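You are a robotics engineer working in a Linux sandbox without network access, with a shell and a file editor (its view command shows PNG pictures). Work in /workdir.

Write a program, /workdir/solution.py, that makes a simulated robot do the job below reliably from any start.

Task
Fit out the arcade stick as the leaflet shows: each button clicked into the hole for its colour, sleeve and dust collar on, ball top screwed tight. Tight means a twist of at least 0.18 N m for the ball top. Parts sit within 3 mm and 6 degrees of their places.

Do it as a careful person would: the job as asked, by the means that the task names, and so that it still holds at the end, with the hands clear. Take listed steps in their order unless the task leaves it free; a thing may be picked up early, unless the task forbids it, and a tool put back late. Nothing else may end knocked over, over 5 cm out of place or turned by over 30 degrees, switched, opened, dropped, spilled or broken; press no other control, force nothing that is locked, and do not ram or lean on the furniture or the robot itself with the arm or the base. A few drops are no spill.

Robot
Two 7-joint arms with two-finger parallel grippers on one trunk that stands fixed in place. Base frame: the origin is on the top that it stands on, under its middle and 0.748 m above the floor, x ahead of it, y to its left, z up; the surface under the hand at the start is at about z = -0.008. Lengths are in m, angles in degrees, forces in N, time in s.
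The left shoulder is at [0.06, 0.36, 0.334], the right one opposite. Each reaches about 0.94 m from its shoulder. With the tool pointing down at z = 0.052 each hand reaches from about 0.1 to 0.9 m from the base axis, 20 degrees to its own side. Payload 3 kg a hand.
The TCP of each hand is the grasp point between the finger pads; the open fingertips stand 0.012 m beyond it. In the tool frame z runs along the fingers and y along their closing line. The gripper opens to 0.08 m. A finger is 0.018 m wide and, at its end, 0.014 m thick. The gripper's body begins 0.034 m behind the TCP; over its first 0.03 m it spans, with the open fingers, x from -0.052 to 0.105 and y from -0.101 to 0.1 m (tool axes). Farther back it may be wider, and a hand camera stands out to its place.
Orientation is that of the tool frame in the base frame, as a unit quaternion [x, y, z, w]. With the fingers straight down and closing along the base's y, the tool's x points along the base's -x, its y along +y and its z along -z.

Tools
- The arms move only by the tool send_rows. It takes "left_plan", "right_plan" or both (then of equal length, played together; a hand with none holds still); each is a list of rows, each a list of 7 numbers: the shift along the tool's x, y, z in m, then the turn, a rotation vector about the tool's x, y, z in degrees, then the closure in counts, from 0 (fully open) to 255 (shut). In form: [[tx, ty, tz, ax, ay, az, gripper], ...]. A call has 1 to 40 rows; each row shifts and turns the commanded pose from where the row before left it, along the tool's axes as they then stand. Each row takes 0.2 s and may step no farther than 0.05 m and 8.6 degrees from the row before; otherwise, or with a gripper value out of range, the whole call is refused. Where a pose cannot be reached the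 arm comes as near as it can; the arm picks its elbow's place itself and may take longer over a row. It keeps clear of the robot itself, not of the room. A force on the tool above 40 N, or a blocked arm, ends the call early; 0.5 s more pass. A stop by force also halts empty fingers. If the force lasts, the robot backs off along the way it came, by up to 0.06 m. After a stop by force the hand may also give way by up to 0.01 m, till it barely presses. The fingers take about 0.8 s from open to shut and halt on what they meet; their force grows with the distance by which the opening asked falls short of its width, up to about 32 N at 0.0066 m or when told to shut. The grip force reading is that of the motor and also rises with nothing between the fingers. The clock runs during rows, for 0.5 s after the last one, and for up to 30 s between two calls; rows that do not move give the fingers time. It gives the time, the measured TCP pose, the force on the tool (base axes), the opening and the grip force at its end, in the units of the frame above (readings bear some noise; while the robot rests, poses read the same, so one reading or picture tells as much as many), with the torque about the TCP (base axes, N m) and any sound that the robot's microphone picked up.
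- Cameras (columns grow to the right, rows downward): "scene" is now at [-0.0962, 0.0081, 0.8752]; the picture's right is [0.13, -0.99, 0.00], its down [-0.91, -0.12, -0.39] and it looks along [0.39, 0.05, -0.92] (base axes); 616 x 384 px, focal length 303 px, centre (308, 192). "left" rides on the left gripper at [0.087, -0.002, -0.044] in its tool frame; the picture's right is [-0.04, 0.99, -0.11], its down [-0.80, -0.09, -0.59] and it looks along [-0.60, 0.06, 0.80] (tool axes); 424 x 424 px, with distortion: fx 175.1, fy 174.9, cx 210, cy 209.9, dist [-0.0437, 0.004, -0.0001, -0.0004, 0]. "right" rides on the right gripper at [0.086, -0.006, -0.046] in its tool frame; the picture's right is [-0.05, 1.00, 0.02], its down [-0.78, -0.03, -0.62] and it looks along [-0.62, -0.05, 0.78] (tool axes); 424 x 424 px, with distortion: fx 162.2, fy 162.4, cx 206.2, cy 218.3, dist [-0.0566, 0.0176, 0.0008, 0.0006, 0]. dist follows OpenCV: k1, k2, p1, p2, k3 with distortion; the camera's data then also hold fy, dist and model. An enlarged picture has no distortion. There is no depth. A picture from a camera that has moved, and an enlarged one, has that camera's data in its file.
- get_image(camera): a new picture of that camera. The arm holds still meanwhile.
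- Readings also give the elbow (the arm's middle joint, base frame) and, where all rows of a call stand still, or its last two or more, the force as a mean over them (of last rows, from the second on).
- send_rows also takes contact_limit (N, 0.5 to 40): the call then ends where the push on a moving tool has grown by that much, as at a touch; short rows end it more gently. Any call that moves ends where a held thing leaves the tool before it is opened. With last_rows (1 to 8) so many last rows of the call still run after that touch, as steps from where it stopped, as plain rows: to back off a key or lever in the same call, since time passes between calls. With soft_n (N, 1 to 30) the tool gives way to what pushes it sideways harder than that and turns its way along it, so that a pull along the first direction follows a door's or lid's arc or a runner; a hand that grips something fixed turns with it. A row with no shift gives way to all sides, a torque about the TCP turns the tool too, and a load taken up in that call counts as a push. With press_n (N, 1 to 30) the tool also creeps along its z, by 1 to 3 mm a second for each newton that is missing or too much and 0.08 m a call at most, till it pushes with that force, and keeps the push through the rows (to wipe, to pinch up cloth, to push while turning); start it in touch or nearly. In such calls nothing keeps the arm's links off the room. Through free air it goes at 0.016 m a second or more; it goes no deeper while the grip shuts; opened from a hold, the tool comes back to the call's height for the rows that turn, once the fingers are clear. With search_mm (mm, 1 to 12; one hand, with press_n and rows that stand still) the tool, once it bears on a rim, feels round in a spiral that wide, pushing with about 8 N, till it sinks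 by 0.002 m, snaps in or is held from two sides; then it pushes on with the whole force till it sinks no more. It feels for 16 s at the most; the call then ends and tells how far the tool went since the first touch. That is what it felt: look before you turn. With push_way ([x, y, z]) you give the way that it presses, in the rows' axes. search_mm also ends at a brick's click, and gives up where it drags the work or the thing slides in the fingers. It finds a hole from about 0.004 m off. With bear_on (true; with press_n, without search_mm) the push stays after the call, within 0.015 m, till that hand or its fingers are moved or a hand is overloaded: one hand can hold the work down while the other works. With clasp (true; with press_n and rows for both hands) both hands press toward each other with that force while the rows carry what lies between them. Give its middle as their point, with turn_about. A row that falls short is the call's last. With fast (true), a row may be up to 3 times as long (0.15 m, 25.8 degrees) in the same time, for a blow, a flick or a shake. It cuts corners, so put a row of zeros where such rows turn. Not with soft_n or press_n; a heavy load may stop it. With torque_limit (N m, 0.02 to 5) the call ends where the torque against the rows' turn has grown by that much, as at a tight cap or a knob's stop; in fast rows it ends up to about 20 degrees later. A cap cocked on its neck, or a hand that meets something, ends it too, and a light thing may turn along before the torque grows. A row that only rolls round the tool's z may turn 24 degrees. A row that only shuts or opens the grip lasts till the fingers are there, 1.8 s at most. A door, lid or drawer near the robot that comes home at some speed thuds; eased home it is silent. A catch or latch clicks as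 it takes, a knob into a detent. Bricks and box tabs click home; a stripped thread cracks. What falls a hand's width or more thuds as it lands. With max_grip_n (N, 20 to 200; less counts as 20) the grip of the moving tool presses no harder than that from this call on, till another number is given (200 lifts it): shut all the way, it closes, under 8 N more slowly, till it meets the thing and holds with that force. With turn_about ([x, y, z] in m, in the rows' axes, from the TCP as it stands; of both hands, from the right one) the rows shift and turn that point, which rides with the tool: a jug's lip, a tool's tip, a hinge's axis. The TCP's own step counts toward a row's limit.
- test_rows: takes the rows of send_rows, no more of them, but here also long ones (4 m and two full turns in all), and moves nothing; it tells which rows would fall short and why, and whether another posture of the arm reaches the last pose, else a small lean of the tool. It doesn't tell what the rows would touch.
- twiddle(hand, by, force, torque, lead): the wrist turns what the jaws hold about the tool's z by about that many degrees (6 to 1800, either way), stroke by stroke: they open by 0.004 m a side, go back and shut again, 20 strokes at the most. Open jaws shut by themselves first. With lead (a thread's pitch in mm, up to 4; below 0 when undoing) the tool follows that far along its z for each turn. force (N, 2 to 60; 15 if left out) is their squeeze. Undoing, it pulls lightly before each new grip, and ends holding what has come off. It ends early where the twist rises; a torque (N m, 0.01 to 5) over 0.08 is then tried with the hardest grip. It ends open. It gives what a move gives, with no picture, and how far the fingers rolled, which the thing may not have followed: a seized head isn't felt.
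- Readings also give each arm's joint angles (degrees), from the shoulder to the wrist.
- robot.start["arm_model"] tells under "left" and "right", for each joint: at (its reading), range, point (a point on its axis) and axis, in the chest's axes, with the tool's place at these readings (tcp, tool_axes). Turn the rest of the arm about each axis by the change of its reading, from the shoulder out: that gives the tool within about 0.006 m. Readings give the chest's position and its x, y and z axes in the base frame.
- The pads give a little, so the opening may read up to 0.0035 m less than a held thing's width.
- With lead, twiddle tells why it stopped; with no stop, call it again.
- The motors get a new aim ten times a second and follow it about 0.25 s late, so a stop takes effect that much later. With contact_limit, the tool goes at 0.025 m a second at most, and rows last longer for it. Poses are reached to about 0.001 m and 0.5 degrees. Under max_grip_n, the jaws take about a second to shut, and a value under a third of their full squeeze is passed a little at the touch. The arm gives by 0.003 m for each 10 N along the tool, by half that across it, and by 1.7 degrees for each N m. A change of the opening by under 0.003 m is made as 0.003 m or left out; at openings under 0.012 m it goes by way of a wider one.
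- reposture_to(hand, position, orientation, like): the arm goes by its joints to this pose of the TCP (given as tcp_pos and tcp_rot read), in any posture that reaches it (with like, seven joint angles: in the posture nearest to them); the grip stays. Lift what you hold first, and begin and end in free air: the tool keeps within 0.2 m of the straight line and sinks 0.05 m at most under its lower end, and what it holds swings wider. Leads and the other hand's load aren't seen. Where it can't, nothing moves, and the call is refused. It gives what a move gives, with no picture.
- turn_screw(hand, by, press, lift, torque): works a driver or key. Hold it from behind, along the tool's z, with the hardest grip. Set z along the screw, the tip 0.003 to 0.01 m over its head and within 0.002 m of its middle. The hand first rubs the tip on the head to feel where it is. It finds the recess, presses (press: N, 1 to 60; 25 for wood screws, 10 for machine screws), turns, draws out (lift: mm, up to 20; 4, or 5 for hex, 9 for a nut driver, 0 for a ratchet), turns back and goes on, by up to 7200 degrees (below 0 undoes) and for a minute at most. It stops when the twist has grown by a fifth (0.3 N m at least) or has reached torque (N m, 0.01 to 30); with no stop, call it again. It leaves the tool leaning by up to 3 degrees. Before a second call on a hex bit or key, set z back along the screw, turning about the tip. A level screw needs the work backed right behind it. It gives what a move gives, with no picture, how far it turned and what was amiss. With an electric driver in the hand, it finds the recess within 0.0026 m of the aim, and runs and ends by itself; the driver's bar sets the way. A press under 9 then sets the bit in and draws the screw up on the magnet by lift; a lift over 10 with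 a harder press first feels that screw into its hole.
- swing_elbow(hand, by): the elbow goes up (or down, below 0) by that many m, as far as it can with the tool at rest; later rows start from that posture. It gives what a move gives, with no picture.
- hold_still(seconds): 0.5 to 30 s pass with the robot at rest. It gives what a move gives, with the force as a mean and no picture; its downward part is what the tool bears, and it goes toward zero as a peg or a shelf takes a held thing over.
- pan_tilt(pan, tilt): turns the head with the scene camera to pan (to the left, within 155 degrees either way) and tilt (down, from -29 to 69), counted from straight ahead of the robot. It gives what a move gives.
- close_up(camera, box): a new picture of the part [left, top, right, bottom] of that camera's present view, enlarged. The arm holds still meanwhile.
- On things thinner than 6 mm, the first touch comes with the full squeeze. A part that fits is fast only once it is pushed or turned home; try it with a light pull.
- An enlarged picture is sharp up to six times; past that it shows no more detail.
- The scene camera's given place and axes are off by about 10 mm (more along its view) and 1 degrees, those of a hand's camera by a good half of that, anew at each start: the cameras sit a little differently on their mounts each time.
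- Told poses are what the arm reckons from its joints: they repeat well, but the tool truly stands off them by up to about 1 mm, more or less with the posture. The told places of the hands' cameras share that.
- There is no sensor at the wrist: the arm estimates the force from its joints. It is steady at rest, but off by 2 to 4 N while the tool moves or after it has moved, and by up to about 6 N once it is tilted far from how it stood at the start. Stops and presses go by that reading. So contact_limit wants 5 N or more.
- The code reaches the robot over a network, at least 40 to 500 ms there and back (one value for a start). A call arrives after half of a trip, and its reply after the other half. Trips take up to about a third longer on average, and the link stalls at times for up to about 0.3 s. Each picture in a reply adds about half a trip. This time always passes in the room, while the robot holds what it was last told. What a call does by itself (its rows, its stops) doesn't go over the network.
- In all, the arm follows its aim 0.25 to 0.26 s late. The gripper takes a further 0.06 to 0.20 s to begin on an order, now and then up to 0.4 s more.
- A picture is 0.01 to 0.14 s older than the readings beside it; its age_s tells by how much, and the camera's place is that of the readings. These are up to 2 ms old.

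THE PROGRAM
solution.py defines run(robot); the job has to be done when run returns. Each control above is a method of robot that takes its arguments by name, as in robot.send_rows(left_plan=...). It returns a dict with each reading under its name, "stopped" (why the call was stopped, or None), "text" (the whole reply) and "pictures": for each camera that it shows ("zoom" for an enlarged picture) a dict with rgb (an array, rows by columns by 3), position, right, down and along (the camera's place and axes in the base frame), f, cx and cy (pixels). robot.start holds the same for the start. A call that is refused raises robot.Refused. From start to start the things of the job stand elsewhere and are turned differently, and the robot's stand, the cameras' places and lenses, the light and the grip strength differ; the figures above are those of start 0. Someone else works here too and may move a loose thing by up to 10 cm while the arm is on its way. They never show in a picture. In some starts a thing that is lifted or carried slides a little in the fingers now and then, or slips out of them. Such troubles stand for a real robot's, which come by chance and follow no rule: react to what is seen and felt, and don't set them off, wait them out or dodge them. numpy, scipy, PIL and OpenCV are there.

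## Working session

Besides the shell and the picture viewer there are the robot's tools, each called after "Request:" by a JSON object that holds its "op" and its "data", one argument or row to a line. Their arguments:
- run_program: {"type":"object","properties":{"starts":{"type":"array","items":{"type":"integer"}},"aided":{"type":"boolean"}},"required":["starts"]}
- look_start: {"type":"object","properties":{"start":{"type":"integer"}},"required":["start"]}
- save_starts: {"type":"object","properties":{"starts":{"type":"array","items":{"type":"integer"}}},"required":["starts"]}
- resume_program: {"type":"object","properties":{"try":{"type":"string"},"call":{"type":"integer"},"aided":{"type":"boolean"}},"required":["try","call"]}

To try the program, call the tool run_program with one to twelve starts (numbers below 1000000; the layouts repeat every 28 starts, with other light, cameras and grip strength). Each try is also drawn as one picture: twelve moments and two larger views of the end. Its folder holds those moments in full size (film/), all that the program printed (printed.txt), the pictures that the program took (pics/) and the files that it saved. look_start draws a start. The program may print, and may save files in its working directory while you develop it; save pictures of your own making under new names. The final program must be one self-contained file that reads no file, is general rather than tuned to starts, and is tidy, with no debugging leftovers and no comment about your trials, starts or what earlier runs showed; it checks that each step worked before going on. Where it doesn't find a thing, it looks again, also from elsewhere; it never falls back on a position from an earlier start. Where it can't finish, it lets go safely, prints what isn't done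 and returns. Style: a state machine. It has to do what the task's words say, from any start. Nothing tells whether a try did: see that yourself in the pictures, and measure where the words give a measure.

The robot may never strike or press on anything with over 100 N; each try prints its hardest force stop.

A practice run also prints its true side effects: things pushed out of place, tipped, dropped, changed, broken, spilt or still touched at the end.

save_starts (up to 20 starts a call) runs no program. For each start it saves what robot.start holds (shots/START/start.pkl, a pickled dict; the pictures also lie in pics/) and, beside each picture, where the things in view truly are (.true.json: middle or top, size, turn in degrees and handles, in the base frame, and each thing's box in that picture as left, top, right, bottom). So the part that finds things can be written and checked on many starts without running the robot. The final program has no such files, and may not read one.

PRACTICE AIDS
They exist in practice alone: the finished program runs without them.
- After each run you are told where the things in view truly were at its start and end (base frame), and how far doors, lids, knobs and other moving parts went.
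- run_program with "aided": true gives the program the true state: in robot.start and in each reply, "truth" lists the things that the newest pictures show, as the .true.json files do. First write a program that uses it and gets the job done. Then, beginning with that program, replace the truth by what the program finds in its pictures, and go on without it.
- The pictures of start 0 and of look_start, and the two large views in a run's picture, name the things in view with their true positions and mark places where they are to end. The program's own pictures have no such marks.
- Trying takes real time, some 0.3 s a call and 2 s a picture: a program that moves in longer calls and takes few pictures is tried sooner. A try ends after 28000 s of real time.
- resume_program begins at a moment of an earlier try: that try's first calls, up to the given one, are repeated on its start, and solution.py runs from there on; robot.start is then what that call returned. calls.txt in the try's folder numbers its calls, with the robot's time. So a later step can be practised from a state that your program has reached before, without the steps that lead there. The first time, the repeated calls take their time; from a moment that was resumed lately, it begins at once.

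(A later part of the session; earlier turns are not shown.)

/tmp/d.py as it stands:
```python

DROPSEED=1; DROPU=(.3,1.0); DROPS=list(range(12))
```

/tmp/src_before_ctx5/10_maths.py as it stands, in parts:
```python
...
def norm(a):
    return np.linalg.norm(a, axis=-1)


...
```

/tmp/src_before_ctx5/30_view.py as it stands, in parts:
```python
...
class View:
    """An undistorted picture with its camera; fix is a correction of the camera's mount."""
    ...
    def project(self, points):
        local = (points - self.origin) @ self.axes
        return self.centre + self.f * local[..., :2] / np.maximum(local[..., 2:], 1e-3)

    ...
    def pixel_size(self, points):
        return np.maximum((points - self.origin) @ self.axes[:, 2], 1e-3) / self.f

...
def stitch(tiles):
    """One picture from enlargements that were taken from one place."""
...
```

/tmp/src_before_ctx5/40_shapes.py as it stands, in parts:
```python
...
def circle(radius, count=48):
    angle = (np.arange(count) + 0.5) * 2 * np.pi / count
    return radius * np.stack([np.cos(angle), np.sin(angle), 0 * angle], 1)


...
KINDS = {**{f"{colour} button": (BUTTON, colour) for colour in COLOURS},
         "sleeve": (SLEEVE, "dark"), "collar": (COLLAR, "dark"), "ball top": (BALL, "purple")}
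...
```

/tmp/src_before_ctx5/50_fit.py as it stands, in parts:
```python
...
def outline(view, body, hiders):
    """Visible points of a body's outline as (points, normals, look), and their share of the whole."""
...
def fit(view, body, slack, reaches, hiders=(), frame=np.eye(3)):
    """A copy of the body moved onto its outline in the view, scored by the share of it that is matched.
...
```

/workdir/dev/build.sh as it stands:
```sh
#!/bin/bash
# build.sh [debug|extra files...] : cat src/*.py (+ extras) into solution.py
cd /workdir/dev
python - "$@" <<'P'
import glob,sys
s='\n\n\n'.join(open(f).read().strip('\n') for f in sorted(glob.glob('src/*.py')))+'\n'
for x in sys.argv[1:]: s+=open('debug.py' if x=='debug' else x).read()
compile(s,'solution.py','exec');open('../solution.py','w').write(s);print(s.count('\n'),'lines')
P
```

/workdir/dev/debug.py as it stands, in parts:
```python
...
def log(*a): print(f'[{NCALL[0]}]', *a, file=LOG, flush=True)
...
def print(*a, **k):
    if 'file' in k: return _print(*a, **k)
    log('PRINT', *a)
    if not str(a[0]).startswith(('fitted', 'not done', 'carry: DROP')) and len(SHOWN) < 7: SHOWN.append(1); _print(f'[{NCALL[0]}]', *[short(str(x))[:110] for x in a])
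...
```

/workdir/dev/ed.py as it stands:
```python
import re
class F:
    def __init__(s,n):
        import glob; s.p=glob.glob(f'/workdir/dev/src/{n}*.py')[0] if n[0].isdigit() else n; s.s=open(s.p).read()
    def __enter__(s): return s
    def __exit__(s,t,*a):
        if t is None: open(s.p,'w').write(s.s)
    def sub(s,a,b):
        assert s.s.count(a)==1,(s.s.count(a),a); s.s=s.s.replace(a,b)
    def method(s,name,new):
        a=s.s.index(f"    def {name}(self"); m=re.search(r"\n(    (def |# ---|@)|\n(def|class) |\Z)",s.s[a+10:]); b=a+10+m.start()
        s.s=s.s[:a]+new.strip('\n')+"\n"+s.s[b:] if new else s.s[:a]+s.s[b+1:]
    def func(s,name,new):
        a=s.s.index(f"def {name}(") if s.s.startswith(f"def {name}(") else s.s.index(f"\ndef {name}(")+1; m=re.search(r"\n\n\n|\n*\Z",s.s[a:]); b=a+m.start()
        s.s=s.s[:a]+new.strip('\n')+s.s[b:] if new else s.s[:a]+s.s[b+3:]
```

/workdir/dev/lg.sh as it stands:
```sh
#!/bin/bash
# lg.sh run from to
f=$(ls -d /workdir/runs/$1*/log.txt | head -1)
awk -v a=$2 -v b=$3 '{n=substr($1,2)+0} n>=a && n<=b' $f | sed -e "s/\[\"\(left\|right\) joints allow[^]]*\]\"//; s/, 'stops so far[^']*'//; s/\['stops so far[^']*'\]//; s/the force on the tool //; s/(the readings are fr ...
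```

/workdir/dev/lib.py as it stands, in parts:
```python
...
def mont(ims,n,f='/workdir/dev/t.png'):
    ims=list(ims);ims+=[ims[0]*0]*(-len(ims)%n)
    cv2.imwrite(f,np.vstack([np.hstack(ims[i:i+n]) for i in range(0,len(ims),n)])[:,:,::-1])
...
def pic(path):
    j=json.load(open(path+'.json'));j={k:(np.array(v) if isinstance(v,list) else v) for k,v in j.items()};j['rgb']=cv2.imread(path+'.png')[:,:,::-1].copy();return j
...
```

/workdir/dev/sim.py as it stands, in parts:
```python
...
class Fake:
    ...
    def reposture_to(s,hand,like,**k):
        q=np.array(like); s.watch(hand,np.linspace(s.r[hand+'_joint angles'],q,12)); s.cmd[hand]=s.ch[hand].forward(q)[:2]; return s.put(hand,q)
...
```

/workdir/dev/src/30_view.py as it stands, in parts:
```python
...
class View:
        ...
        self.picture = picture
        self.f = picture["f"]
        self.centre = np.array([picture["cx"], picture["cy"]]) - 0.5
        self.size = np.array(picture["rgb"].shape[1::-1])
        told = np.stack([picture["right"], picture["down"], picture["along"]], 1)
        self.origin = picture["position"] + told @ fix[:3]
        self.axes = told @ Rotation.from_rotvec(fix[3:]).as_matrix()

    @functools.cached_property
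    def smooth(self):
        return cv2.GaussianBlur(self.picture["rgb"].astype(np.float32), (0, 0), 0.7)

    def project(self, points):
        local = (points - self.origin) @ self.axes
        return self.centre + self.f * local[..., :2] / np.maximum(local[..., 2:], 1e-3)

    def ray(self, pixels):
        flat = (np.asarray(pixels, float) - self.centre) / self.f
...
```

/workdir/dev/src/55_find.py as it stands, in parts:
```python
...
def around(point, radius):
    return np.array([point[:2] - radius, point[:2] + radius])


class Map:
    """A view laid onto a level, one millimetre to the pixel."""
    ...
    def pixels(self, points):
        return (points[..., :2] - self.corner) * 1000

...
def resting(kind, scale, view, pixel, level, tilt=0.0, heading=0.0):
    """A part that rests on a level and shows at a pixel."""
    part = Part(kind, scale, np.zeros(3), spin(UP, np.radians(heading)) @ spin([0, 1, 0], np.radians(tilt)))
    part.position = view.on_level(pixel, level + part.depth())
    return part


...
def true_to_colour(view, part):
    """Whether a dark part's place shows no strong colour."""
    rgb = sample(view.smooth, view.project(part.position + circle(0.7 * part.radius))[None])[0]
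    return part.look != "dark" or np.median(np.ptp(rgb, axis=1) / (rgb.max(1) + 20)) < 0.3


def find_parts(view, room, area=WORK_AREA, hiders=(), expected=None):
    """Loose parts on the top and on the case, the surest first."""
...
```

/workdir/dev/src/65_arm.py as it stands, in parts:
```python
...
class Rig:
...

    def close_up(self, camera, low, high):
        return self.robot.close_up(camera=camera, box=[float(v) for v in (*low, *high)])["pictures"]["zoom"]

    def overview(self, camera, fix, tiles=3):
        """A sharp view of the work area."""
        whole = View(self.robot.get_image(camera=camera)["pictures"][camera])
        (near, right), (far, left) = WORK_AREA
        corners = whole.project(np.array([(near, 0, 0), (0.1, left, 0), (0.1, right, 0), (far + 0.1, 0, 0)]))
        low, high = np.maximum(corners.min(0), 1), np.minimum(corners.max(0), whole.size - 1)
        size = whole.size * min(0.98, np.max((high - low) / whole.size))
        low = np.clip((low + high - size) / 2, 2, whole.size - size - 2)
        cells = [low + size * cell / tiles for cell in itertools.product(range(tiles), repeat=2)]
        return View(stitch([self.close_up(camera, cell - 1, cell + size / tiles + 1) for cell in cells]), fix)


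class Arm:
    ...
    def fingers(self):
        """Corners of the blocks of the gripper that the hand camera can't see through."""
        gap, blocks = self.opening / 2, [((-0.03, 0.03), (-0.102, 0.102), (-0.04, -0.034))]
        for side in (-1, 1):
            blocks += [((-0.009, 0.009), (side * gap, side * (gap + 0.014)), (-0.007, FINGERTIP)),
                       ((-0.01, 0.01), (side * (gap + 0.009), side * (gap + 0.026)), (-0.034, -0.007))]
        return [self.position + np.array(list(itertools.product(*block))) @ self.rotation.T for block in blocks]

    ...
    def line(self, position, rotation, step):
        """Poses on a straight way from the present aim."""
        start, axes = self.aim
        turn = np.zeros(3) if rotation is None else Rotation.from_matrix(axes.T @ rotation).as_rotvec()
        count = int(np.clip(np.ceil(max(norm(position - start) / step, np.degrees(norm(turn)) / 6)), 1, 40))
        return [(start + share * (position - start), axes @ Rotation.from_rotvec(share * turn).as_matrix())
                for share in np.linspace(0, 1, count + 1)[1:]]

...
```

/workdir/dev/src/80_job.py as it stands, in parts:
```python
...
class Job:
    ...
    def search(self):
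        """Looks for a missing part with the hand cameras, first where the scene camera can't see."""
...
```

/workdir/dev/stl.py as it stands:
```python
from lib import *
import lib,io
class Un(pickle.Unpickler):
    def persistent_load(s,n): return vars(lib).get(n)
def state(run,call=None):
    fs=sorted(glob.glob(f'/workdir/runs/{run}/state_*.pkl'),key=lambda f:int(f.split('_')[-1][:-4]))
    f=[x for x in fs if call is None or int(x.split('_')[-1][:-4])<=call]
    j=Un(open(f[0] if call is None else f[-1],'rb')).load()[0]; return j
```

Request:
{"op": "run_program", "data": {
  "starts": [0,4],
  "aided": true
}}

```text
start 0: the program ran to its end; ended at 1775 s after 1111 calls; force stops 3, the hardest at 45 N; side effects: none; picture: runs/028_start0/film.png
truly, at the start (base frame, m): arcade stick case middle [0.261, 0.182, 0.036], turned -96.0 degrees; dust collar middle [0.323, -0.047, -0.002], turned -154.0 degrees; blue arcade button middle [0.196, -0.118, 0.006], turned -100.0 degrees; yellow arcade button middle [0.245, -0.143, 0.006], turned -38.0 degrees; red arcade button middle [0.336, 0.422, 0.006], turned -64.0 degrees; green arcade button middle [0.066, 0.173, 0.006], turned -55.0 degrees; red arcade button middle [0.528, -0.144, 0.006], turned -119.0 degrees; green arcade button middle [0.406, 0.325, 0.006], turned 104.0 degrees; blue arcade button middle [0.216, -0.052, 0.006], turned -68.0 degrees; yellow arcade button middle [0.401, 0.072, 0.006], turned 177.0 degrees; ball top middle [0.43, -0.033, 0.009], turned 144.0 degrees; arcade stick leaflet middle [0.563, 0.325, 0.124], turned -87.0 degrees; dust filter middle [0.403, -0.217, -0.004], turned -90.0 degrees; dust filter middle [0.311, -0.216, -0.004], turned -77.0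 degrees; white fan middle [0.429, -0.304, -0.001], turned -81.0 degrees; speed knob middle [0.466, -0.363, 0.001], turned 59.0 degrees
truly, at the end (base frame, m): arcade stick case middle [0.261, 0.182, 0.036], turned -96.0 degrees; dust collar middle [0.27, 0.274, 0.05], turned -160.0 degrees; blue arcade button middle [0.281, 0.183, 0.039], turned -56.0 degrees; yellow arcade button middle [0.228, 0.07, 0.039], turned -74.0 degrees; red arcade button middle [0.238, 0.192, 0.039], turned 53.0 degrees; green arcade button middle [0.271, 0.061, 0.039], turned -48.0 degrees; red arcade button middle [0.286, 0.099, 0.039], turned -112.0 degrees; green arcade button middle [0.583, -0.016, 0.008], turned 99.0 degrees; blue arcade button middle [0.258, -0.052, 0.009], turned 110.0 degrees; yellow arcade button middle [0.291, 0.141, 0.039], turned -143.0 degrees; ball top middle [0.419, -0.059, 0.009], turned -150.0 degrees; second window handle middle [0.777, -0.018, 0.529], turned to 0.0 degrees (shut 0.0, open 90.0)
truly, parts that move: second window sash turns from 0 (shut) to 80 (open) degrees: 0 at the start, 0 to 0 on the way, 0 at the end; second window handle turns from 0 (shut) to 90 (open) degrees: 0 at the start, 0 to 0 on the way, 0 at the end
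[450] SKIPPED Step
[494] set_down: row 18 : the held thing left the tool
[518] grasp: row 4 : passed its limit at 40 N 
[541] grasp: row 5 : passed its limit at 45 N 
[564] grasp: row 4 : passed its limit at 42 N 
[564] SKIPPED Step
[605] grasp: row 7 : the held thing left the tool
left [] real 1642 s cpu 185

start 4: the program ran to its end; ended at 1422 s after 934 calls; force stops 2, the hardest at 63 N; side effects: none; picture: runs/028_start4/film.png
truly, at the start (base frame, m): arcade stick case middle [0.324, 0.223, 0.035], turned -94.0 degrees; dust collar middle [0.489, 0.26, -0.004], turned -114.0 degrees; red arcade button middle [0.261, 0.003, 0.005], turned 1.0 degrees; blue arcade button middle [0.344, 0.465, 0.005], turned -126.0 degrees; green arcade button middle [0.16, -0.023, 0.005], turned 21.0 degrees; yellow arcade button middle [0.409, 0.44, 0.005], turned -25.0 degrees; green arcade button middle [0.486, 0.04, 0.005], turned -55.0 degrees; yellow arcade button middle [0.082, 0.079, 0.005], turned -79.0 degrees; red arcade button middle [0.476, 0.185, 0.005], turned 180.0 degrees; blue arcade button middle [0.171, 0.262, 0.005], turned -21.0 degrees; ball top middle [0.451, 0.112, 0.008], turned -20.0 degrees; dust filter middle [0.403, -0.12, -0.005], turned -56.0 degrees; dust filter middle [0.316, -0.112, -0.005], turned -75.0 degrees; white fan middle [0.449, -0.197, -0.003], turned -36.0 degrees; arcade stick leaflet middle [0.641, 0.372, 0.114], turned -92.0 degrees; dust filter middle [0.231, -0.106, -0.005], turned -71.0 degrees
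truly, at the end (base frame, m): arcade stick case middle [0.324, 0.224, 0.035], turned -94.0 degrees; dust collar middle [0.331, 0.317, 0.049], turned -106.0 degrees; red arcade button middle [0.308, 0.149, 0.038], turned -59.0 degrees; blue arcade button middle [0.355, 0.182, 0.038], turned -113.0 degrees; green arcade button middle [0.352, 0.14, 0.038], turned 73.0 degrees; yellow arcade button middle [0.337, 0.101, 0.038], turned -26.0 degrees; green arcade button middle [0.146, 0.19, 0.007], turned -30.0 degrees; red arcade button middle [0.344, 0.224, 0.038], turned -119.0 degrees; blue arcade button middle [0.294, 0.109, 0.038], turned -69.0 degrees; ball top middle [0.331, 0.316, 0.087], turned -105.0 degrees; second window handle middle [0.802, 0.063, 0.527], turned to 0.0 degrees (shut 0.0, open 90.0)
truly, parts that move: second window handle turns from 0 (shut) to 90 (open) degrees: 0 at the start, 0 to 0 on the way, 0 at the end; second window sash turns from 0 (shut) to 80 (open) degrees: 0 at the start, 0 to 0 on the way, 0 at the end
[537] SKIPPED Step
[637] SKIPPED Step
[730] SKIPPED Step
[741] grasp: row 6 : the held thing left the tool
left [] real 1381 s cpu 276
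```

```bash
cd /workdir/dev; cat > sm.sh <<'E'
#!/bin/bash
# sm.sh run [from to]: short story of a run (only the step's own kind)
python3 - "$@" <<'P'
import sys,glob,re
f=glob.glob(f'/workdir/runs/{sys.argv[1]}/log.txt')[0]; a,b=map(int,(sys.argv[2:4] or (0,9999)))
L=[l for l in open(f,errors='ignore') if l.startswith('[')]; last=None
kinds=[re.search(r"kind='([^']*)'",l) for l in L]; nxt=None; K=[]
for l,k in zip(L[::-1],kinds[::-1]):
    m=k or re.search(r'fitted: (.*)',l); nxt=m[1].strip() if m else nxt; K.append(nxt)
for l,k in zip(L,K[::-1]):
    n=int(l[1:l.index(']')])
    if not a<=n<=b: continue
    if 'PRINT' in l or 'TRUTH' in l or 'stance' in l or (k and 'found '+k in l) or '-> set_down' in l or 'REFUSED' in l:
        l=re.sub(r' +',' ',l.strip()); l=re.sub(r"Step\(kind='|', hole=|\(right hand\)|\(left hand\)| button|; the commanded.*|STATE |PRINT |stopped in |reposture_to.*|the force on the tool |\(the read.*","",l); l=re.sub(r'(\d\d)\.\d?(?!\d)',r'\1',l)
        if 'REFUSED' in l and last=='R': continue
        last='R' if 'REFUSED' in l else ''; print(l[:130])
P
E
chmod +x sm.sh; ./sm.sh 028_start0 | grep -a "DROP\|TRUTH\|fitted\|SKIP\|grasp:\|insert:\|check\|set_down:" | uniq -f1 | cut -c1-110; echo;  ./sm.sh 028_start4 | grep -a "DROP\|TRUTH\|fitted\|SKIP\|grasp:\|insert:\|check\|set_down:" | uniq -f1| cut -c1-110
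```

```text
[72] carry: DROP
[87] TRUTH [('green ', [66, 173, 6.0], 0), ('green ', [456, 230, 9.0], 84)] plate 45
[124] fitted: green
[136] carry: DROP
[150] TRUTH [('red ar', [336, 422, 6.0], 0), ('red ar', [587, -10, 6.0], 0)] plate 45
[185] fitted: red
[196] carry: DROP
[210] TRUTH [('yellow', [245, -143, 6.0], 0), ('yellow', [324, 119, 59], 0)] plate 45
[247] fitted: yellow
[261] carry: DROP
[276] TRUTH [] plate 45
[312] fitted: blue
[325] carry: DROP
[339] TRUTH [] plate 45
[375] fitted: yellow
[386] carry: DROP
[400] TRUTH [('blue a', [281, 183, 39], 0), ('blue a', [258, -52, 9.0], 84)] plate 45
[450] SKIPPED blue6)
[463] carry: DROP
[478] TRUTH [('green ', [271, 61, 39], 0), ('green ', [406, 200, 6.0], 180)] plate 45
[494] set_down: row 18 : the held thing left the tool
[510] TRUTH [('green ', [271, 61, 39], 0), ('green ', [583, -16, 8.0], 84)] plate 45
[518] grasp: row 4 : passed its limit at 40 N 
[533] TRUTH [('green ', [271, 61, 39], 0), ('green ', [583, -16, 8.0], 84)] plate 45
[541] grasp: row 5 : passed its limit at 45 N 
[556] TRUTH [('green ', [271, 61, 39], 0), ('green ', [583, -16, 8.0], 84)] plate 45
[564] grasp: row 4 : passed its limit at 42 N 
[564] SKIPPED green5)
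[578] carry: DROP
[594] TRUTH [('red ar', [309, 486, 6.0], 0), ('red ar', [286, 99, 39], 0)] plate 45
[605] grasp: row 7 : the held thing left the tool
[621] TRUTH [('red ar', [313, 509, 9.0], 84), ('red ar', [286, 99, 39], 0)] plate 45
[723] fitted: red
[743] carry: DROP
[757] TRUTH [('shaft ', [180, 66, 58], 0)] plate 45
[781] fitted: sleeve
[793] carry: DROP
[807] TRUTH [('dust c', [274, 216, 52], 6)] plate 45
[830] fitted: collar
[841] carry: DROP
[855] TRUTH [('ball t', [319, 217, 62], 85)] plate 45
[1109] SKIPPED ball topNone)

[71] carry: DROP
[86] TRUTH [] plate 43
[122] fitted: yellow
[138] carry: DROP
[152] TRUTH [] plate 43
[185] fitted: green
[197] carry: DROP
[213] TRUTH [] plate 43
[255] fitted: blue
[266] carry: DROP
[281] TRUTH [] plate 43
[318] fitted: red
[329] carry: DROP
[343] TRUTH [] plate 43
[379] fitted: blue
[390] carry: DROP
[404] TRUTH [] plate 43
[442] fitted: red
[454] carry: DROP
[469] TRUTH [('yellow', [337, 101, 38], 0)] plate 43
[537] SKIPPED yellow5)
[550] carry: DROP
[565] TRUTH [('green ', [352, 140, 38], 0), ('green ', [299, 234, 52], 129)] plate 43
[637] SKIPPED green4)
[660] TRUTH [] plate 43
[730] SKIPPED sleeveNone)
[741] grasp: row 6 : the held thing left the tool
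[756] TRUTH [('dust c', [490, 266, -4.0], 0)] plate 43
[769] carry: DROP
[784] TRUTH [('dust c', [411, 290, 49], 0)] plate 43
[809] fitted: collar
[821] carry: DROP
[836] TRUTH [('ball t', [412, 182, 60], 0)] plate 43
[930] fitted: ball top
```

```bash
cd /workdir/dev; ./sm.sh 028_start0 386 450; echo; ./lg.sh 028_start0 510 519 170 | grep -a -v "found \(sl\|co\|ba\|red\|blue\|ye\)"; ./sm.sh 028_start0 621 745 | cut -c1-110
```

```text
[386] carry: DROP
[400] found blue [259 -52 9.2] tilt 83 s 0.59 err [ 1.3 -0.2 0.2] truetilt 84
[400] TRUTH [('blue a', [281, 183, 39], 0), ('blue a', [258, -52, 9.0], 84)] plate 45
[404] found blue [260 -50 6.7] tilt 180 s 0.66 err [ 2.1 1.6 -2.3] truetilt 84
[411] found blue [260 -50 9.2] tilt 83 s 0.80 err [2.2 1.3 0.2] truetilt 84
[412] stance blue6) right cost 56 pitch 9 yaw -175 [265 -50 17]
[415] found blue [258 -52 9.3] tilt 83 s 0.64 err [ 0.6 -0.2 0.3] truetilt 84
[416] stance blue6) right cost 46 pitch 0 yaw 18 [252 -54 14]
[419] found blue [260 -51 6.9] tilt 180 s 0.68 err [ 2.6 0.3 -2.1] truetilt 84
[420] stance blue6) right cost 106 pitch 62 yaw -75 [261 -55 20]
[424] found blue [258 -52 9. ] tilt 83 s 0.75 err [ 0.5 -0.7 0. ] truetilt 84
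[426] stance blue6) right cost 47 pitch 0 yaw 16 [252 -54 13]
[430] found blue [260 -51 6.8] tilt 180 s 0.69 err [ 2.5 0.2 -2.2] truetilt 84
[431] stance blue6) right cost 106 pitch 62 yaw -45 [263 -54 20]
[435] found blue [258 -52 9. ] tilt 83 s 0.78 err [ 0.4 -0.8 0. ] truetilt 84
[436] stance blue6) right cost 46 pitch 0 yaw 17 [252 -54 13]
[444] found blue [260 -51 6.9] tilt 180 s 0.68 err [ 2.6 0.6 -2.1] truetilt 84
[445] stance blue6) right cost 106 pitch 62 yaw -150 [257 -53 20]
[450] found blue [258 -52 9.1] tilt 83 s 0.72 err [ 0.4 -0.4 0.1] truetilt 84
[450] SKIPPED blue6)

[510] found green button [583.8 -14.1 9.2] tilt 83.0 s 0.90 err [0.8 1.9 1.2] truetilt 84
[510] TRUTH [('green ', [271.0, 61.0, 39.0], 0), ('green ', [583.0, -16.0, 8.0], 84)] plate 45
[510] fit is_seated green button [247.5 149.2 39.8] tilt 0.1 s 0.16 err [-23.5 88.2 0.8] truetilt 0 moved [ 0. -0.5 -1.1]
[510] STATE -> search cpu 3.4
[510] STATE -> choose cpu 0.0
[511] . test ['right hand would fall short: row 1 (row 1: joint 7 at its end (1 is at the shoulder); short by 0.145 m and 41.0 degrees; another posture of the arm reaches
[511] STATE -> approach cpu 0.3
[511] stance Step(kind='green button', hole=5) right cost 46.3 pitch 0 yaw -175 [590.2 -13.5 14. ]
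[512] . repo r 0 t 783.1 [546.6 -35.7 360.9] F [ 0.4 -0.9 0.8] Mz -0.13 op 0.0 [ 8 5 24 109 6 66 -40] 
[513] . repo r 0 t 785.3 [587.2 -24.4 237. ] F [-0.3 -1. 1.7] Mz -0.12 op 0.0 [ 12 20 21 109 -3 52 -92] 
[514] . repo r 0 t 787.5 [590.5 -13.5 100.1] F [-0.7 -1.1 1.6] Mz 0.0 op 0.0 [ 19 34 15 108 -13 40 -144] 
[515] . send r 2 t 789.3 [590.6 -13.6 100. ] F [-0.6 -1.4 1.6] Mz 0.01 op 0.0489 
[516] found green button [584.2 -16.1 9.2] tilt 83.0 s 0.74 err [ 1.2 -0.1 1.2] truetilt 84
[517] STATE -> grasp cpu 0.6
[518] . send r 5 t 791.9 [590.6 -14.3 80.3] F [-1. 0.2 1.5] Mz -0.22 op 0.0489 row 4 : passed its limit at 40 N 
[518] PRINT grasp: stopped in row 4 (right hand): passed its limit at 40 N 
[519] . send r 2 t 793.2 [590.5 -14.4 80.4] F [-1.9 0.2 1.9] Mz -0.21 op 0.0489 
[621] found red [310 509 9.2] tilt 83 s 0.89 err [-2.2 0.7 0.2] truetilt 84
[621] TRUTH [('red ar', [313, 509, 9.0], 84), ('red ar', [286, 99, 39], 0)] plate 45
[622] stance red4) left cost 66 pitch 20 yaw -101 [311 514 13]
[628] found red [313 509 9.5] tilt 83 s 0.76 err [0.5 0.7 0.5] truetilt 84
[634] -> set_down cpu 0.1
[644] found red [249 465 9.2] tilt 83 s 0.81 err [ 0.3 -0.1 0.2] truetilt 84
[645] stance red4) left cost 75 pitch 0 yaw 145 [244 469 14 ]
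[651] found red [249 465 9.5] tilt 83 s 0.80 err [ 0.5 -0.1 0.5] truetilt 84
[657] -> set_down cpu 0.0
[666] found red [289 456 9.1] tilt 83 s 0.88 err [0.1 0.9 0.1] truetilt 84
[667] stance red4) left cost 32 pitch -15 yaw 3 [281 456 13]
[672] found red [288 456 9.8] tilt 83 s 0.85 err [-1. -0. 0.8] truetilt 84
[678] -> set_down cpu 0.1
[679] . REFUSED 
[688] found red [302 497 7.2] tilt 0.0 s 1.00 err [0.3 0. 1.2] truetilt 0
[689] stance red4) left cost 9.7 pitch -10 yaw 105 [302 497 19]
[694] found red [302 496 7.5] tilt 0.0 s 0.94 err [ 0.2 -0.4 1.5] truetilt 0
[703] stance red4) left cost 5.3 pitch -10 yaw -170 [237 191 64]
[723] fitted: red
[724] stance sleeveNone) right cost 16 pitch 39 yaw -5 [ 69 -23 20]
[731] found sleeve [76 3. 5.7] tilt 0.0 s 0.90 err [ 0.4 -0. -0.3] truetilt 0
[732] found sleeve [76 3. 5.7] tilt 0.0 s 0.95 err [ 0.5 -0. -0.3] truetilt 0
[733] stance sleeveNone) right cost 14 pitch 39 yaw -5 [78 2.8 20]
[736] found sleeve [76 2.6 5.8] tilt 0.0 s 1.00 err [ 0.8 -0.4 -0.2] truetilt 0
[743] carry: DROP
```

```bash
cd /workdir/dev; ./sm.sh 028_start4 454 730 | cut -c1-110;  ./sm.sh 028_start0 855 930 | cut -c1-110
```

```text
[454] carry: DROP
[469] TRUTH [('yellow', [337, 101, 38], 0)] plate 43
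[475] found yellow [191 386 4.5] tilt 0.0 s 0.93 err [-0.5 -0.1 -0.5] truetilt 0
[497] TRUTH [('yellow', [337, 101, 38], 0)] plate 43
[507] TRUTH [('yellow', [337, 101, 38], 0)] plate 43
[517] TRUTH [('yellow', [337, 101, 38], 0)] plate 43
[527] TRUTH [('yellow', [337, 101, 38], 0)] plate 43
[537] TRUTH [('yellow', [337, 101, 38], 0)] plate 43
[537] SKIPPED yellow5)
[538] stance green4) left cost 16 pitch -30 yaw 82 [331 30 11]
[543] found green [332 37 7.7] tilt 83 s 0.82 err [-0.4 -0.5 0.7] truetilt 84
[550] carry: DROP
[565] found green [294 231 60] tilt 140 s 0.83 err [-5. -2.5 8.1] truetilt 129
[565] TRUTH [('green ', [352, 140, 38], 0), ('green ', [299, 234, 52], 129)] plate 43
[566] stance green4) right cost 69 pitch -35 yaw 173 [289 232 72]
[571] found green [298 233 51] tilt 131 s 0.65 err [-0.5 -0.4 -0.6] truetilt 129
[573] stance green4) right cost 65 pitch -30 yaw 158 [304 231 60]
[592] found green [293 231 60] tilt 140 s 0.83 err [-5.1 -2.5 8.1] truetilt 129
[592] TRUTH [('green ', [352, 140, 38], 0), ('green ', [299, 234, 52], 129)] plate 43
[593] stance green4) left cost 69 pitch -35 yaw 172 [289 232 72]
[597] found green [297 234 51] tilt 130 s 0.68 err [-1.7 0.2 -0.9] truetilt 129
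[599] stance green4) left cost 73 pitch 45 yaw -25 [304 230 60]
[603] found green [297 234 51] tilt 169 s 0.77 err [-2. -0. -0.6] truetilt 129
[604] stance green4) left cost 100 pitch 58 yaw -177 [295 233 64]
[607] . REFUSED 
[612] found green [299 233 51 ] tilt 134 s 0.85 err [ 0. -0.1 -1. ] truetilt 129
[613] stance green4) right cost 77 pitch 45 yaw -23 [306 231 60]
[622] found green [298 233 51] tilt 133 s 0.83 err [-0.1 -0.4 -0.8] truetilt 129
[628] -> set_down cpu 0.0
[637] found green [145 190 6.7] tilt 83 s 0.88 err [-0.1 0.6 -0.3] truetilt 84
[637] SKIPPED green4)
[638] stance sleeveNone) right cost 88 pitch 35 yaw -47 [253 370 60]
[644] found sleeve [273 381 3.5] tilt 0.0 s 0.76
[660] TRUTH [] plate 43
[670] TRUTH [] plate 43
[680] TRUTH [] plate 43
[690] TRUTH [] plate 43
[700] TRUTH [] plate 43
[710] TRUTH [] plate 43
[720] TRUTH [] plate 43
[730] found sleeve [433 128 3.5] tilt 0.0 s 0.59
[730] TRUTH [] plate 43
[730] SKIPPED sleeveNone)
[855] found ball top [320 218 62 ] tilt 0.0 s 0.88 err [ 1.6 1.1 -0. ] truetilt 85
[855] TRUTH [('ball t', [319, 217, 62], 85)] plate 45
[856] stance ball topNone) right cost 3.0 pitch 0 yaw 75 [320 218 64]
[860] found ball top [321 218 62] tilt 0.0 s 1.00 err [2.4 1. 0.1] truetilt 85
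[869] stance ball topNone) right cost 1.1 pitch -0 yaw 80 [270 274 100]
[883] catch_thread: the thread hasn't caught
[884] -> set_down cpu 0.1
[892] found ball top [419 -59 9.3] tilt 0.0 s 1.00 err [1.4 0.6 0.3] truetilt 85
[893] stance ball topNone) right cost 2.4 pitch 0 yaw 90 [419 -59 12 ]
[896] found ball top [419 -58 9.4] tilt 0.0 s 1.00 err [1.2 1.2 0.4] truetilt 85
[905] stance ball topNone) right cost 1.3 pitch -0 yaw 90 [270 274 99]
[919] catch_thread: the thread hasn't caught
[920] -> set_down cpu 0.1
[928] found ball top [420 -59 9.2] tilt 0.0 s 1.00 err [1.5 0.4 0.2] truetilt 85
[929] stance ball topNone) right cost 2.4 pitch 0 yaw 75 [420 -59 12 ]
```

```bash
cd /workdir/dev; cat >> stl.py <<'E'
def picmap(run):
    C=[int(l.split()[0]) for l in open(f'/workdir/runs/{run}/calls.txt') if 'close_up' in l or 'get_image' in l]
    P=sorted([f[:-4] for f in glob.glob(f'/workdir/runs/{run}/pics/*.png') if not f.split('/')[-1].startswith('000')],key=lambda f:int(f.split('/')[-1].split('_')[0]))
    return dict(zip(C[::-1],P[::-1])) if len(C)==len(P) else dict(zip(C,P))
def getview(run,call,j=None):
    j=j or state(run,call); M=picmap(run); p=pic(M[call])
    if p['rgb'].shape[1]!=424: return View(stitch([pic(M[c]) for c in range(call-8,call+1)]),j.rig.scene_fix)
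    side=[l for l in open(f'/workdir/runs/{run}/log.txt',errors='ignore') if ('. send' in l or '. repo' in l) and int(l[1:l.index(']')])<call][-1].split()[3]
    return View(p,j.arms[side=='r'].fix)
E
rm -f t.png; cat > t3.py <<'E'
from stl import *
ims=[]
for run,calls,p in (('028_start0',(400,404,411,414,418,423,429,434),(.258,-.052,.009)),('028_start0',(516,),(.583,-.016,.008)),('028_start0',(628,),(.313,.509,.009)),('028_start4',(565,571,597,603,612),(.299,.234,.052)),('028_start0',(860,),(.319,.217,.062)),('028_start0',(892,896),(.419,-.059,.009))):
    for c in calls:
        M=picmap(run); c=min((x for x in M if x>=c)); v=getview(run,c); P=np.array(p); u=v.project(P); s=.03/v.pixel_size(P)
        A=np.array([[140/s,0,140-u[0]*140/s],[0,140/s,140-u[1]*140/s]]); im=cv2.warpAffine((255*(v.picture['rgb']/255.)**.6).astype(np.uint8),A,(280,280),flags=cv2.INTER_CUBIC); cv2.putText(im,str(c),(3,14),0,.5,(255,255,0)); ims.append(im)
mont(ims,6)
E
python t3.py
```

```text
Traceback (most recent call last):
  File "/workdir/dev/t3.py", line 5, in <module>
    M=picmap(run); c=min((x for x in M if x>=c)); v=getview(run,c); P=np.array(p); u=v.project(P); s=.03/v.pixel_size(P)
                                                    ~~~~~~~^^^^^^^
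  File "/workdir/dev/stl.py", line 15, in getview
    if p['rgb'].shape[1]!=424: return View(stitch([pic(M[c]) for c in range(call-8,call+1)]),j.rig.scene_fix)
                                                       ~^^^
KeyError: 516
```

View /workdir/dev/t.png

```text
The path /workdir/dev/t.png does not exist. Please provide a valid path.
```

```bash
cd /workdir/dev; R=../runs/028_start0; grep -c "close_up\|get_image" $R/calls.txt; ls $R/pics/*.png | wc -l; grep "close_up\|get_image" $R/calls.txt | head -50 | awk '{printf "%s%s ",$1,substr($4,1,1)}'; echo; ls $R/pics | grep png | sort -n | head -53 | awk -F_ '{printf "%s ", $1 substr($2,1,1)}'; tail -2 $R/calls.txt; cat $R/pics/$(ls $R/pics | grep json | sort -n | sed -n 30p) | head -c 700
```

```text
301
304
6g 7c 8c 9c 10c 11c 12c 13c 14c 15c 18c 22c 26c 28c 30c 32c 35c 42c 44c 49c 52c 54c 57c 60c 65c 78g 79c 80c 81c 82c 83c 84c 85c 86c 87c 93c 99c 102c 103c 105c 112c 129c 141g 142c 143c 144c 145c 146c 147c 148c 
000l 000r 000s 007s 008z 009z 010z 011z 012z 013z 014z 015z 016z 020z 025z 030z 032z 035z 037z 041z 050z 052z 059z 063z 065z 069z 073z 080z 096s 097z 098z 099z 100z 101z 102z 103z 104z 105z 112z 119z 123z 124z 126z 134z 153z 167s 168z 169z 170z 171z 172z 173z 174z 1108 1772.8 s reposture_to
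1109 1774.7 s reposture_to
{"position": [-0.0943, 0.0, 0.8762], "right": [0.0001, -1.0, 0.0], "down": [-0.9134, -0.0001, -0.4072], "along": [0.4072, 0.0001, -0.9134], "f": 1165.4, "cx": 1158.6, "cy": 573.5, "age_s": 0.024}
```

```bash
cd /workdir/dev; sed -i "s/shape\[1\]!=424/shape[1]>500/" stl.py; python t3.py
```

```text
Traceback (most recent call last):
  File "/workdir/dev/t3.py", line 5, in <module>
    M=picmap(run); c=min((x for x in M if x>=c)); v=getview(run,c); P=np.array(p); u=v.project(P); s=.03/v.pixel_size(P)
                                                    ~~~~~~~^^^^^^^
  File "/workdir/dev/stl.py", line 15, in getview
    if p['rgb'].shape[1]>500: return View(stitch([pic(M[c]) for c in range(call-8,call+1)]),j.rig.scene_fix)
                                                      ~^^^
KeyError: 516
```

View /workdir/dev/t.png

```text
The path /workdir/dev/t.png does not exist. Please provide a valid path.
```

```bash
cd /workdir/dev; python - <<'E'
from ed import F
with F('/workdir/dev/stl.py') as f:
    f.sub("    return dict(zip(C[::-1],P[::-1])) if len(C)==len(P) else dict(zip(C,P))","""    for r in [int(l[1:l.index(']')]) for l in open(f'/workdir/runs/{run}/log.txt',errors='ignore') if '. REFUSED' in l]: C=[c+(c>=r) for c in C]
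    return dict(zip(C,P))""")
    f.sub("def picmap","@functools.cache\ndef picmap")
E
python t3.py && ls t.png
```

```text
t.png
```

View /workdir/dev/t.png

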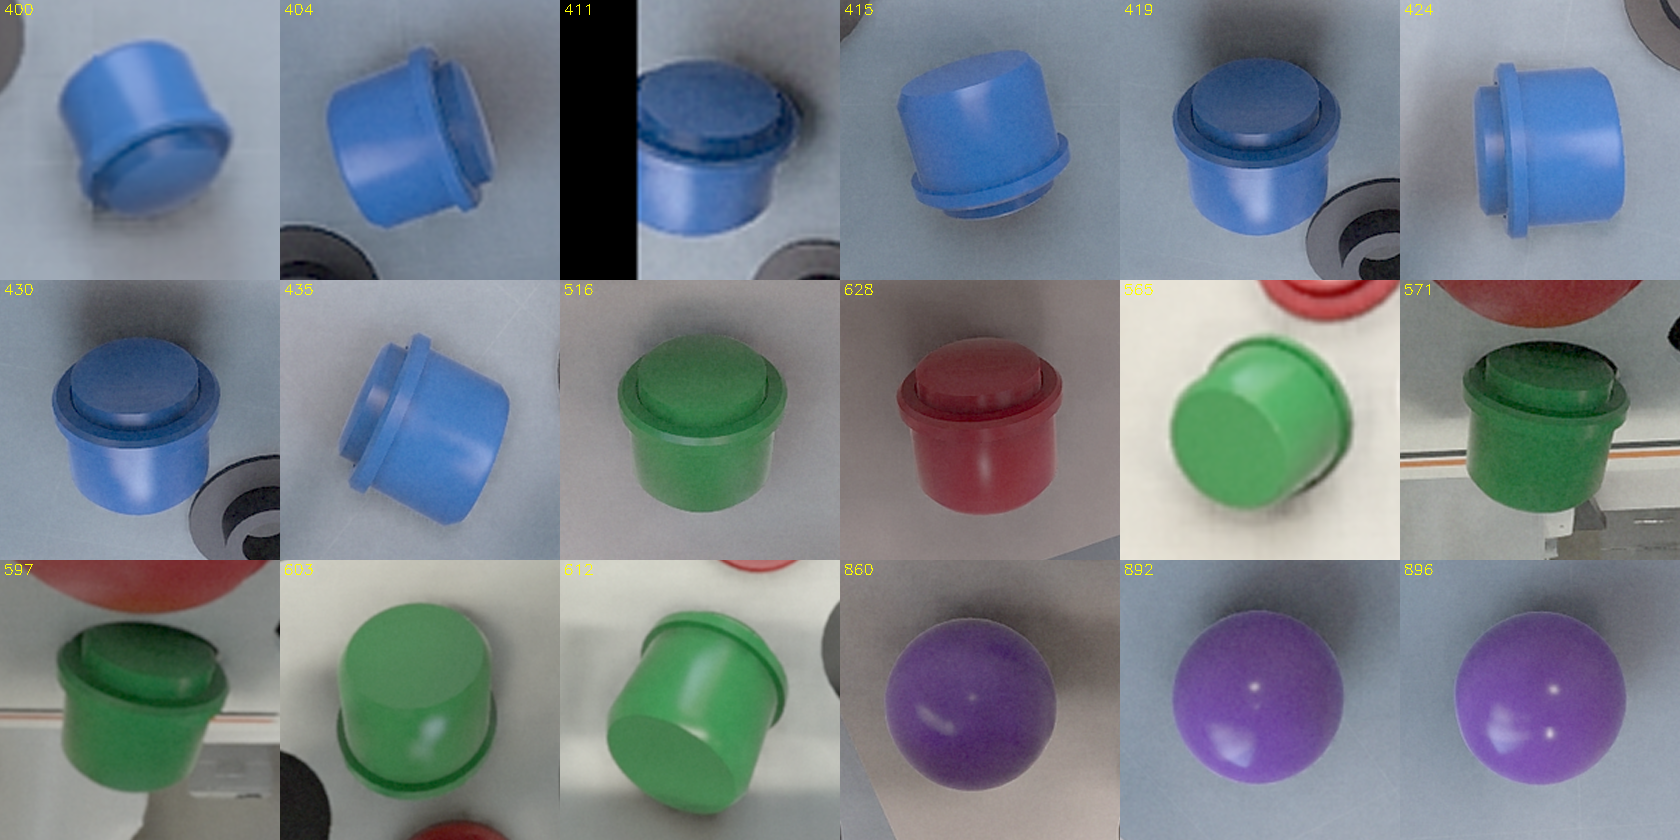

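```bash
cd /workdir/dev; cat >> stl.py <<'E'
import re
def getfingers(run,call,j,v):
    if v.size[0]>500: return ()
    l=[l for l in open(f'/workdir/runs/{run}/log.txt',errors='ignore') if ('. send' in l or '. repo' in l) and int(l[1:l.index(']')])<call][-1]
    a=j.arms[l.split()[3]=='r']; K=('right','down','along'); R=np.stack([v.picture[k] for k in K],1)@np.stack([a.mount[k] for k in K])
    j.rig.readings=dict(j.rig.readings,**{a.name+'_tcp_rot':Rotation.from_matrix(R).as_quat(),a.name+'_tcp_pos':v.picture['position']-R@a.eye,a.name+'_opening':float(l.split(' op ')[1].split()[0])})
    return a.fingers()
def sightings(run,least=5):
    for l in open(f'/workdir/runs/{run}/log.txt',errors='ignore'):
        m=re.match(r'\[(\d+)\] +found (.*?) \[(.*?)\] tilt (\S+) s (\S+) err \[(.*?)\] truetilt (\d+)',l)
        if m and int(m[7])>=least:
            p,e=(np.array(m[i].split(),float)/1e3 for i in(3,6))
            if norm(e)<.015: yield int(m[1]),m[2],p-e,int(m[7])
        if l.startswith('[') and int(l[1:l.index(']')])>3000: break
def crop(v,P,label,body=None,hiders=(),r=.03,n=280):
    u=v.project(P); s=r/v.pixel_size(P); k=n/2/s; A=np.array([[k,0,n/2-u[0]*k],[0,k,n/2-u[1]*k]])
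    im=cv2.warpAffine((255*(v.picture['rgb']/255.)**.6).astype(np.uint8),A,(n,n),flags=cv2.INTER_CUBIC); cv2.putText(im,label,(3,14),0,.5,(255,255,0))
    for Q,N,look in outline(v,body,hiders)[0] if body else []:
        for q in v.project(Q): cv2.circle(im,tuple(np.round((A@[*q,1])*16).astype(int).tolist()),12,(0,255,255),-1,cv2.LINE_AA,4)
    return im
E
cat > t_tilt.py <<'E'
from stl import *
def one(a):
    run,c,kind,P,tt=a; j=state(run,c); v=getview(run,c,j); H=getfingers(run,c,j,v); r=j.room; r.wanted=Counter({kind:2})
    if not hasattr(r,'trunks'): r.trunks={0:r.trunk,1:r.trunk}
    t=time.time(); F=[p for p in find_parts(v,r,around(P,.07),H) if norm(p.position-P)<.02]; t=time.time()-t
    if not F: return f'{run[-3:]} {c} {kind} {tt} NONE',0,0,crop(v,P,str(c)),t
    p=F[0]; ok=abs(p.tilt-tt)<8 and norm(p.position-P)<.004
    return f'{run[-3:]} {c} {kind} {tt} -> {p.tilt:.0f} s{p.score:.2f} {(p.position-P)*1e3}',ok,p.score,crop(v,P,f'{c} {tt}>{p.tilt:.0f} {p.score:.2f}',p,H),t
np.set_printoptions(precision=1)
from multiprocessing import Pool
A=[(run,*s) for run in sys.argv[2:] for s in sightings(run) if sys.argv[1] in s[1]]
R=Pool(2).map(one,A,1); bad=sorted(R,key=lambda r:r[1]+r[2])
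for r in bad[:10]: print(r[0])
print(len(R),'ok',sum(r[1] for r in R),'median',np.median([r[2] for r in R]).round(2),'cpu',np.mean([r[4] for r in R]).round(1)); mont([r[3] for r in bad[:12]],6)
E
rm t.png; OMP_NUM_THREADS=1 python t_tilt.py button 028_start0 028_start4 025_start0 025_start1
```

```text
rt0 415 blue button 84 NONE
rt4 571 green button 129 NONE
rt4 597 green button 129 NONE
rt1 424 green button 180 NONE
rt4 836 green button 84 -> 0 s0.60 [ 0.5 -2.6 -2.6]
rt0 478 blue button 84 -> 180 s0.60 [ 3.8 -1.2 -2.2]
rt4 660 green button 84 -> 0 s0.62 [ 0.7 -2.6 -2.6]
rt0 594 blue button 84 -> 180 s0.62 [ 3.6  0.8 -2.2]
rt4 700 green button 84 -> 0 s0.63 [ 0.6 -2.6 -2.6]
rt4 690 green button 84 -> 0 s0.63 [ 0.5 -2.9 -2.6]
68 ok 50 median 0.75 cpu 0.2
```

View /workdir/dev/t.png

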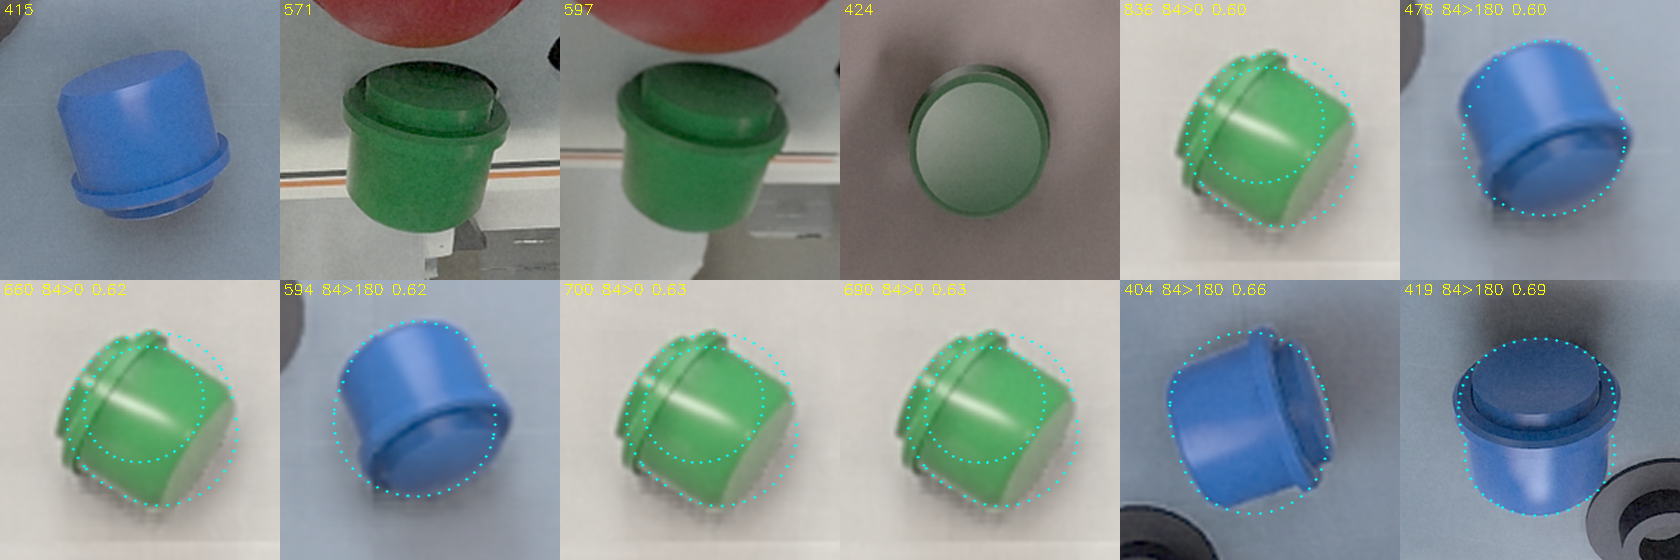

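```bash
cd /workdir/dev; python - <<'E'
from ed import F
with F('55') as f:
    f.func('recognise','''
def recognise(kind, scale, view, pixel, level, hiders, uneven=False):
    """The way of resting on a level that explains the patch at a pixel best; on uneven ground, at any tilt."""
    def best_of(tilts, slack, doubt):
        rough = [fit(view, resting(kind, scale, view, pixel, level, tilt, heading), slack, (0.01, 0.003), hiders)
                 for tilt in tilts for heading in range(0, 360, 24 if tilt % 180 else 360)]
        parts = [fit(view, part, slack, (0.003, 0.002, 0.002, 0.001), hiders) for part in sorted(rough, key=score)[-3:]]
        for part in parts:
            part.score -= doubt + 0.5 * (not true_to_colour(view, part))
        return parts

    found = []
    for way in [([0], (0.01, 0.01, 0.0004, 0, 0, 0), 0),
                (KINDS[kind][0].rests, (0.01, 0.01, 0.0005, 0.5, 0.5, 30), 0.05 + 0.05 * (KINDS[kind][1] == "dark")),
                (range(25, 160, 26) if uneven else [], (0.01, 0.01, 0.003, 15, 15, 30), 0.1)]:
        found += best_of(*way)
        if max(map(score, found)) > 0.85:
            break
    return max(found, key=score)
''')
    f.sub("for least in (1.5, 2.0, 1.1)]","for least in (1.5, 2.0, 1.1, 0.6)]")
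    f.sub("trust=lambda part: part.score","trust=score")
    f.sub("key=lambda case: case.score, default","key=score, default")
    f.sub('''def around(point''','''def score(body):
    return body.score


def around(point''')
with F('40') as f: f.sub("rims=[(0.012, 0.0258)], rests=[83, 180]","rims=[(0.012, 0.0258), (0.0131, 0)], rests=[83.5, 180]")
E
rm t.png; OMP_NUM_THREADS=1 python t_tilt.py button 028_start0 028_start4 025_start0 025_start1
```

```text
rt4 571 green button 129 NONE
rt4 597 green button 129 NONE
rt4 592 green button 129 -> 127 s0.82 [-3.9 -2.9  6.6]
rt4 565 green button 129 -> 128 s0.82 [-3.5 -2.5  5.8]
rt0 150 green button 84 -> 83 s0.69 [-0.3  0.8 -0.2]
rt0 87 green button 84 -> 83 s0.74 [-0.3  1.  -0.1]
rt0 400 green button 84 -> 83 s0.76 [-0.5  0.7  0.2]
rt0 210 green button 84 -> 83 s0.77 [-0.3  1.  -0.1]
rt4 497 green button 84 -> 84 s0.77 [-0.8  0.9 -0.1]
rt0 483 green button 180 -> 180 s0.78 [0.6 0.1 0.4]
68 ok 64 median 0.84 cpu 0.3
```

```bash
cd /workdir/dev; rm -f t.png; cat > t3.py <<'E'
from stl import *
ims=[]
for run,c in (('028_start0',510),('028_start4',497)):
    j=state(run,c); v=getview(run,c,j); top=Map(v,j.room.table,np.array([(-.05,-.45),(1.0,.75)])); im=(255*(top.rgb/255.)**.7).astype(np.uint8)
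    for x in (.6,.7,.8,.9): cv2.line(im,(int((x+.05)*1e3),380),(int((x+.05)*1e3),420),(255,0,0),1)
    if c==497:
        for p in ((.273,.381),(.191,.386)): cv2.circle(im,tuple(top.pixels(np.array(p)).astype(int).tolist()),10,(255,0,255),1)
    ims.append(cv2.resize(im.transpose(1,0,2)[::-1,::-1],None,fx=.55,fy=.55,interpolation=cv2.INTER_AREA))
h,w=ims[0].shape[:2]
for c in (475,644): ims.append(cv2.resize((255*(getview('028_start4',c).picture['rgb']/255.)**.6).astype(np.uint8),(w,h)))
mont(ims,2)
E
python t3.py && ls t.png;  grep -a -h -o '"name": "[a-z ]*\(window\|sill\|wall\)[a-z ]*"' ../shots/*/pics/*.true.json | sort | uniq -c
```

```text
t.png
      9 "name": "second window handle"
```

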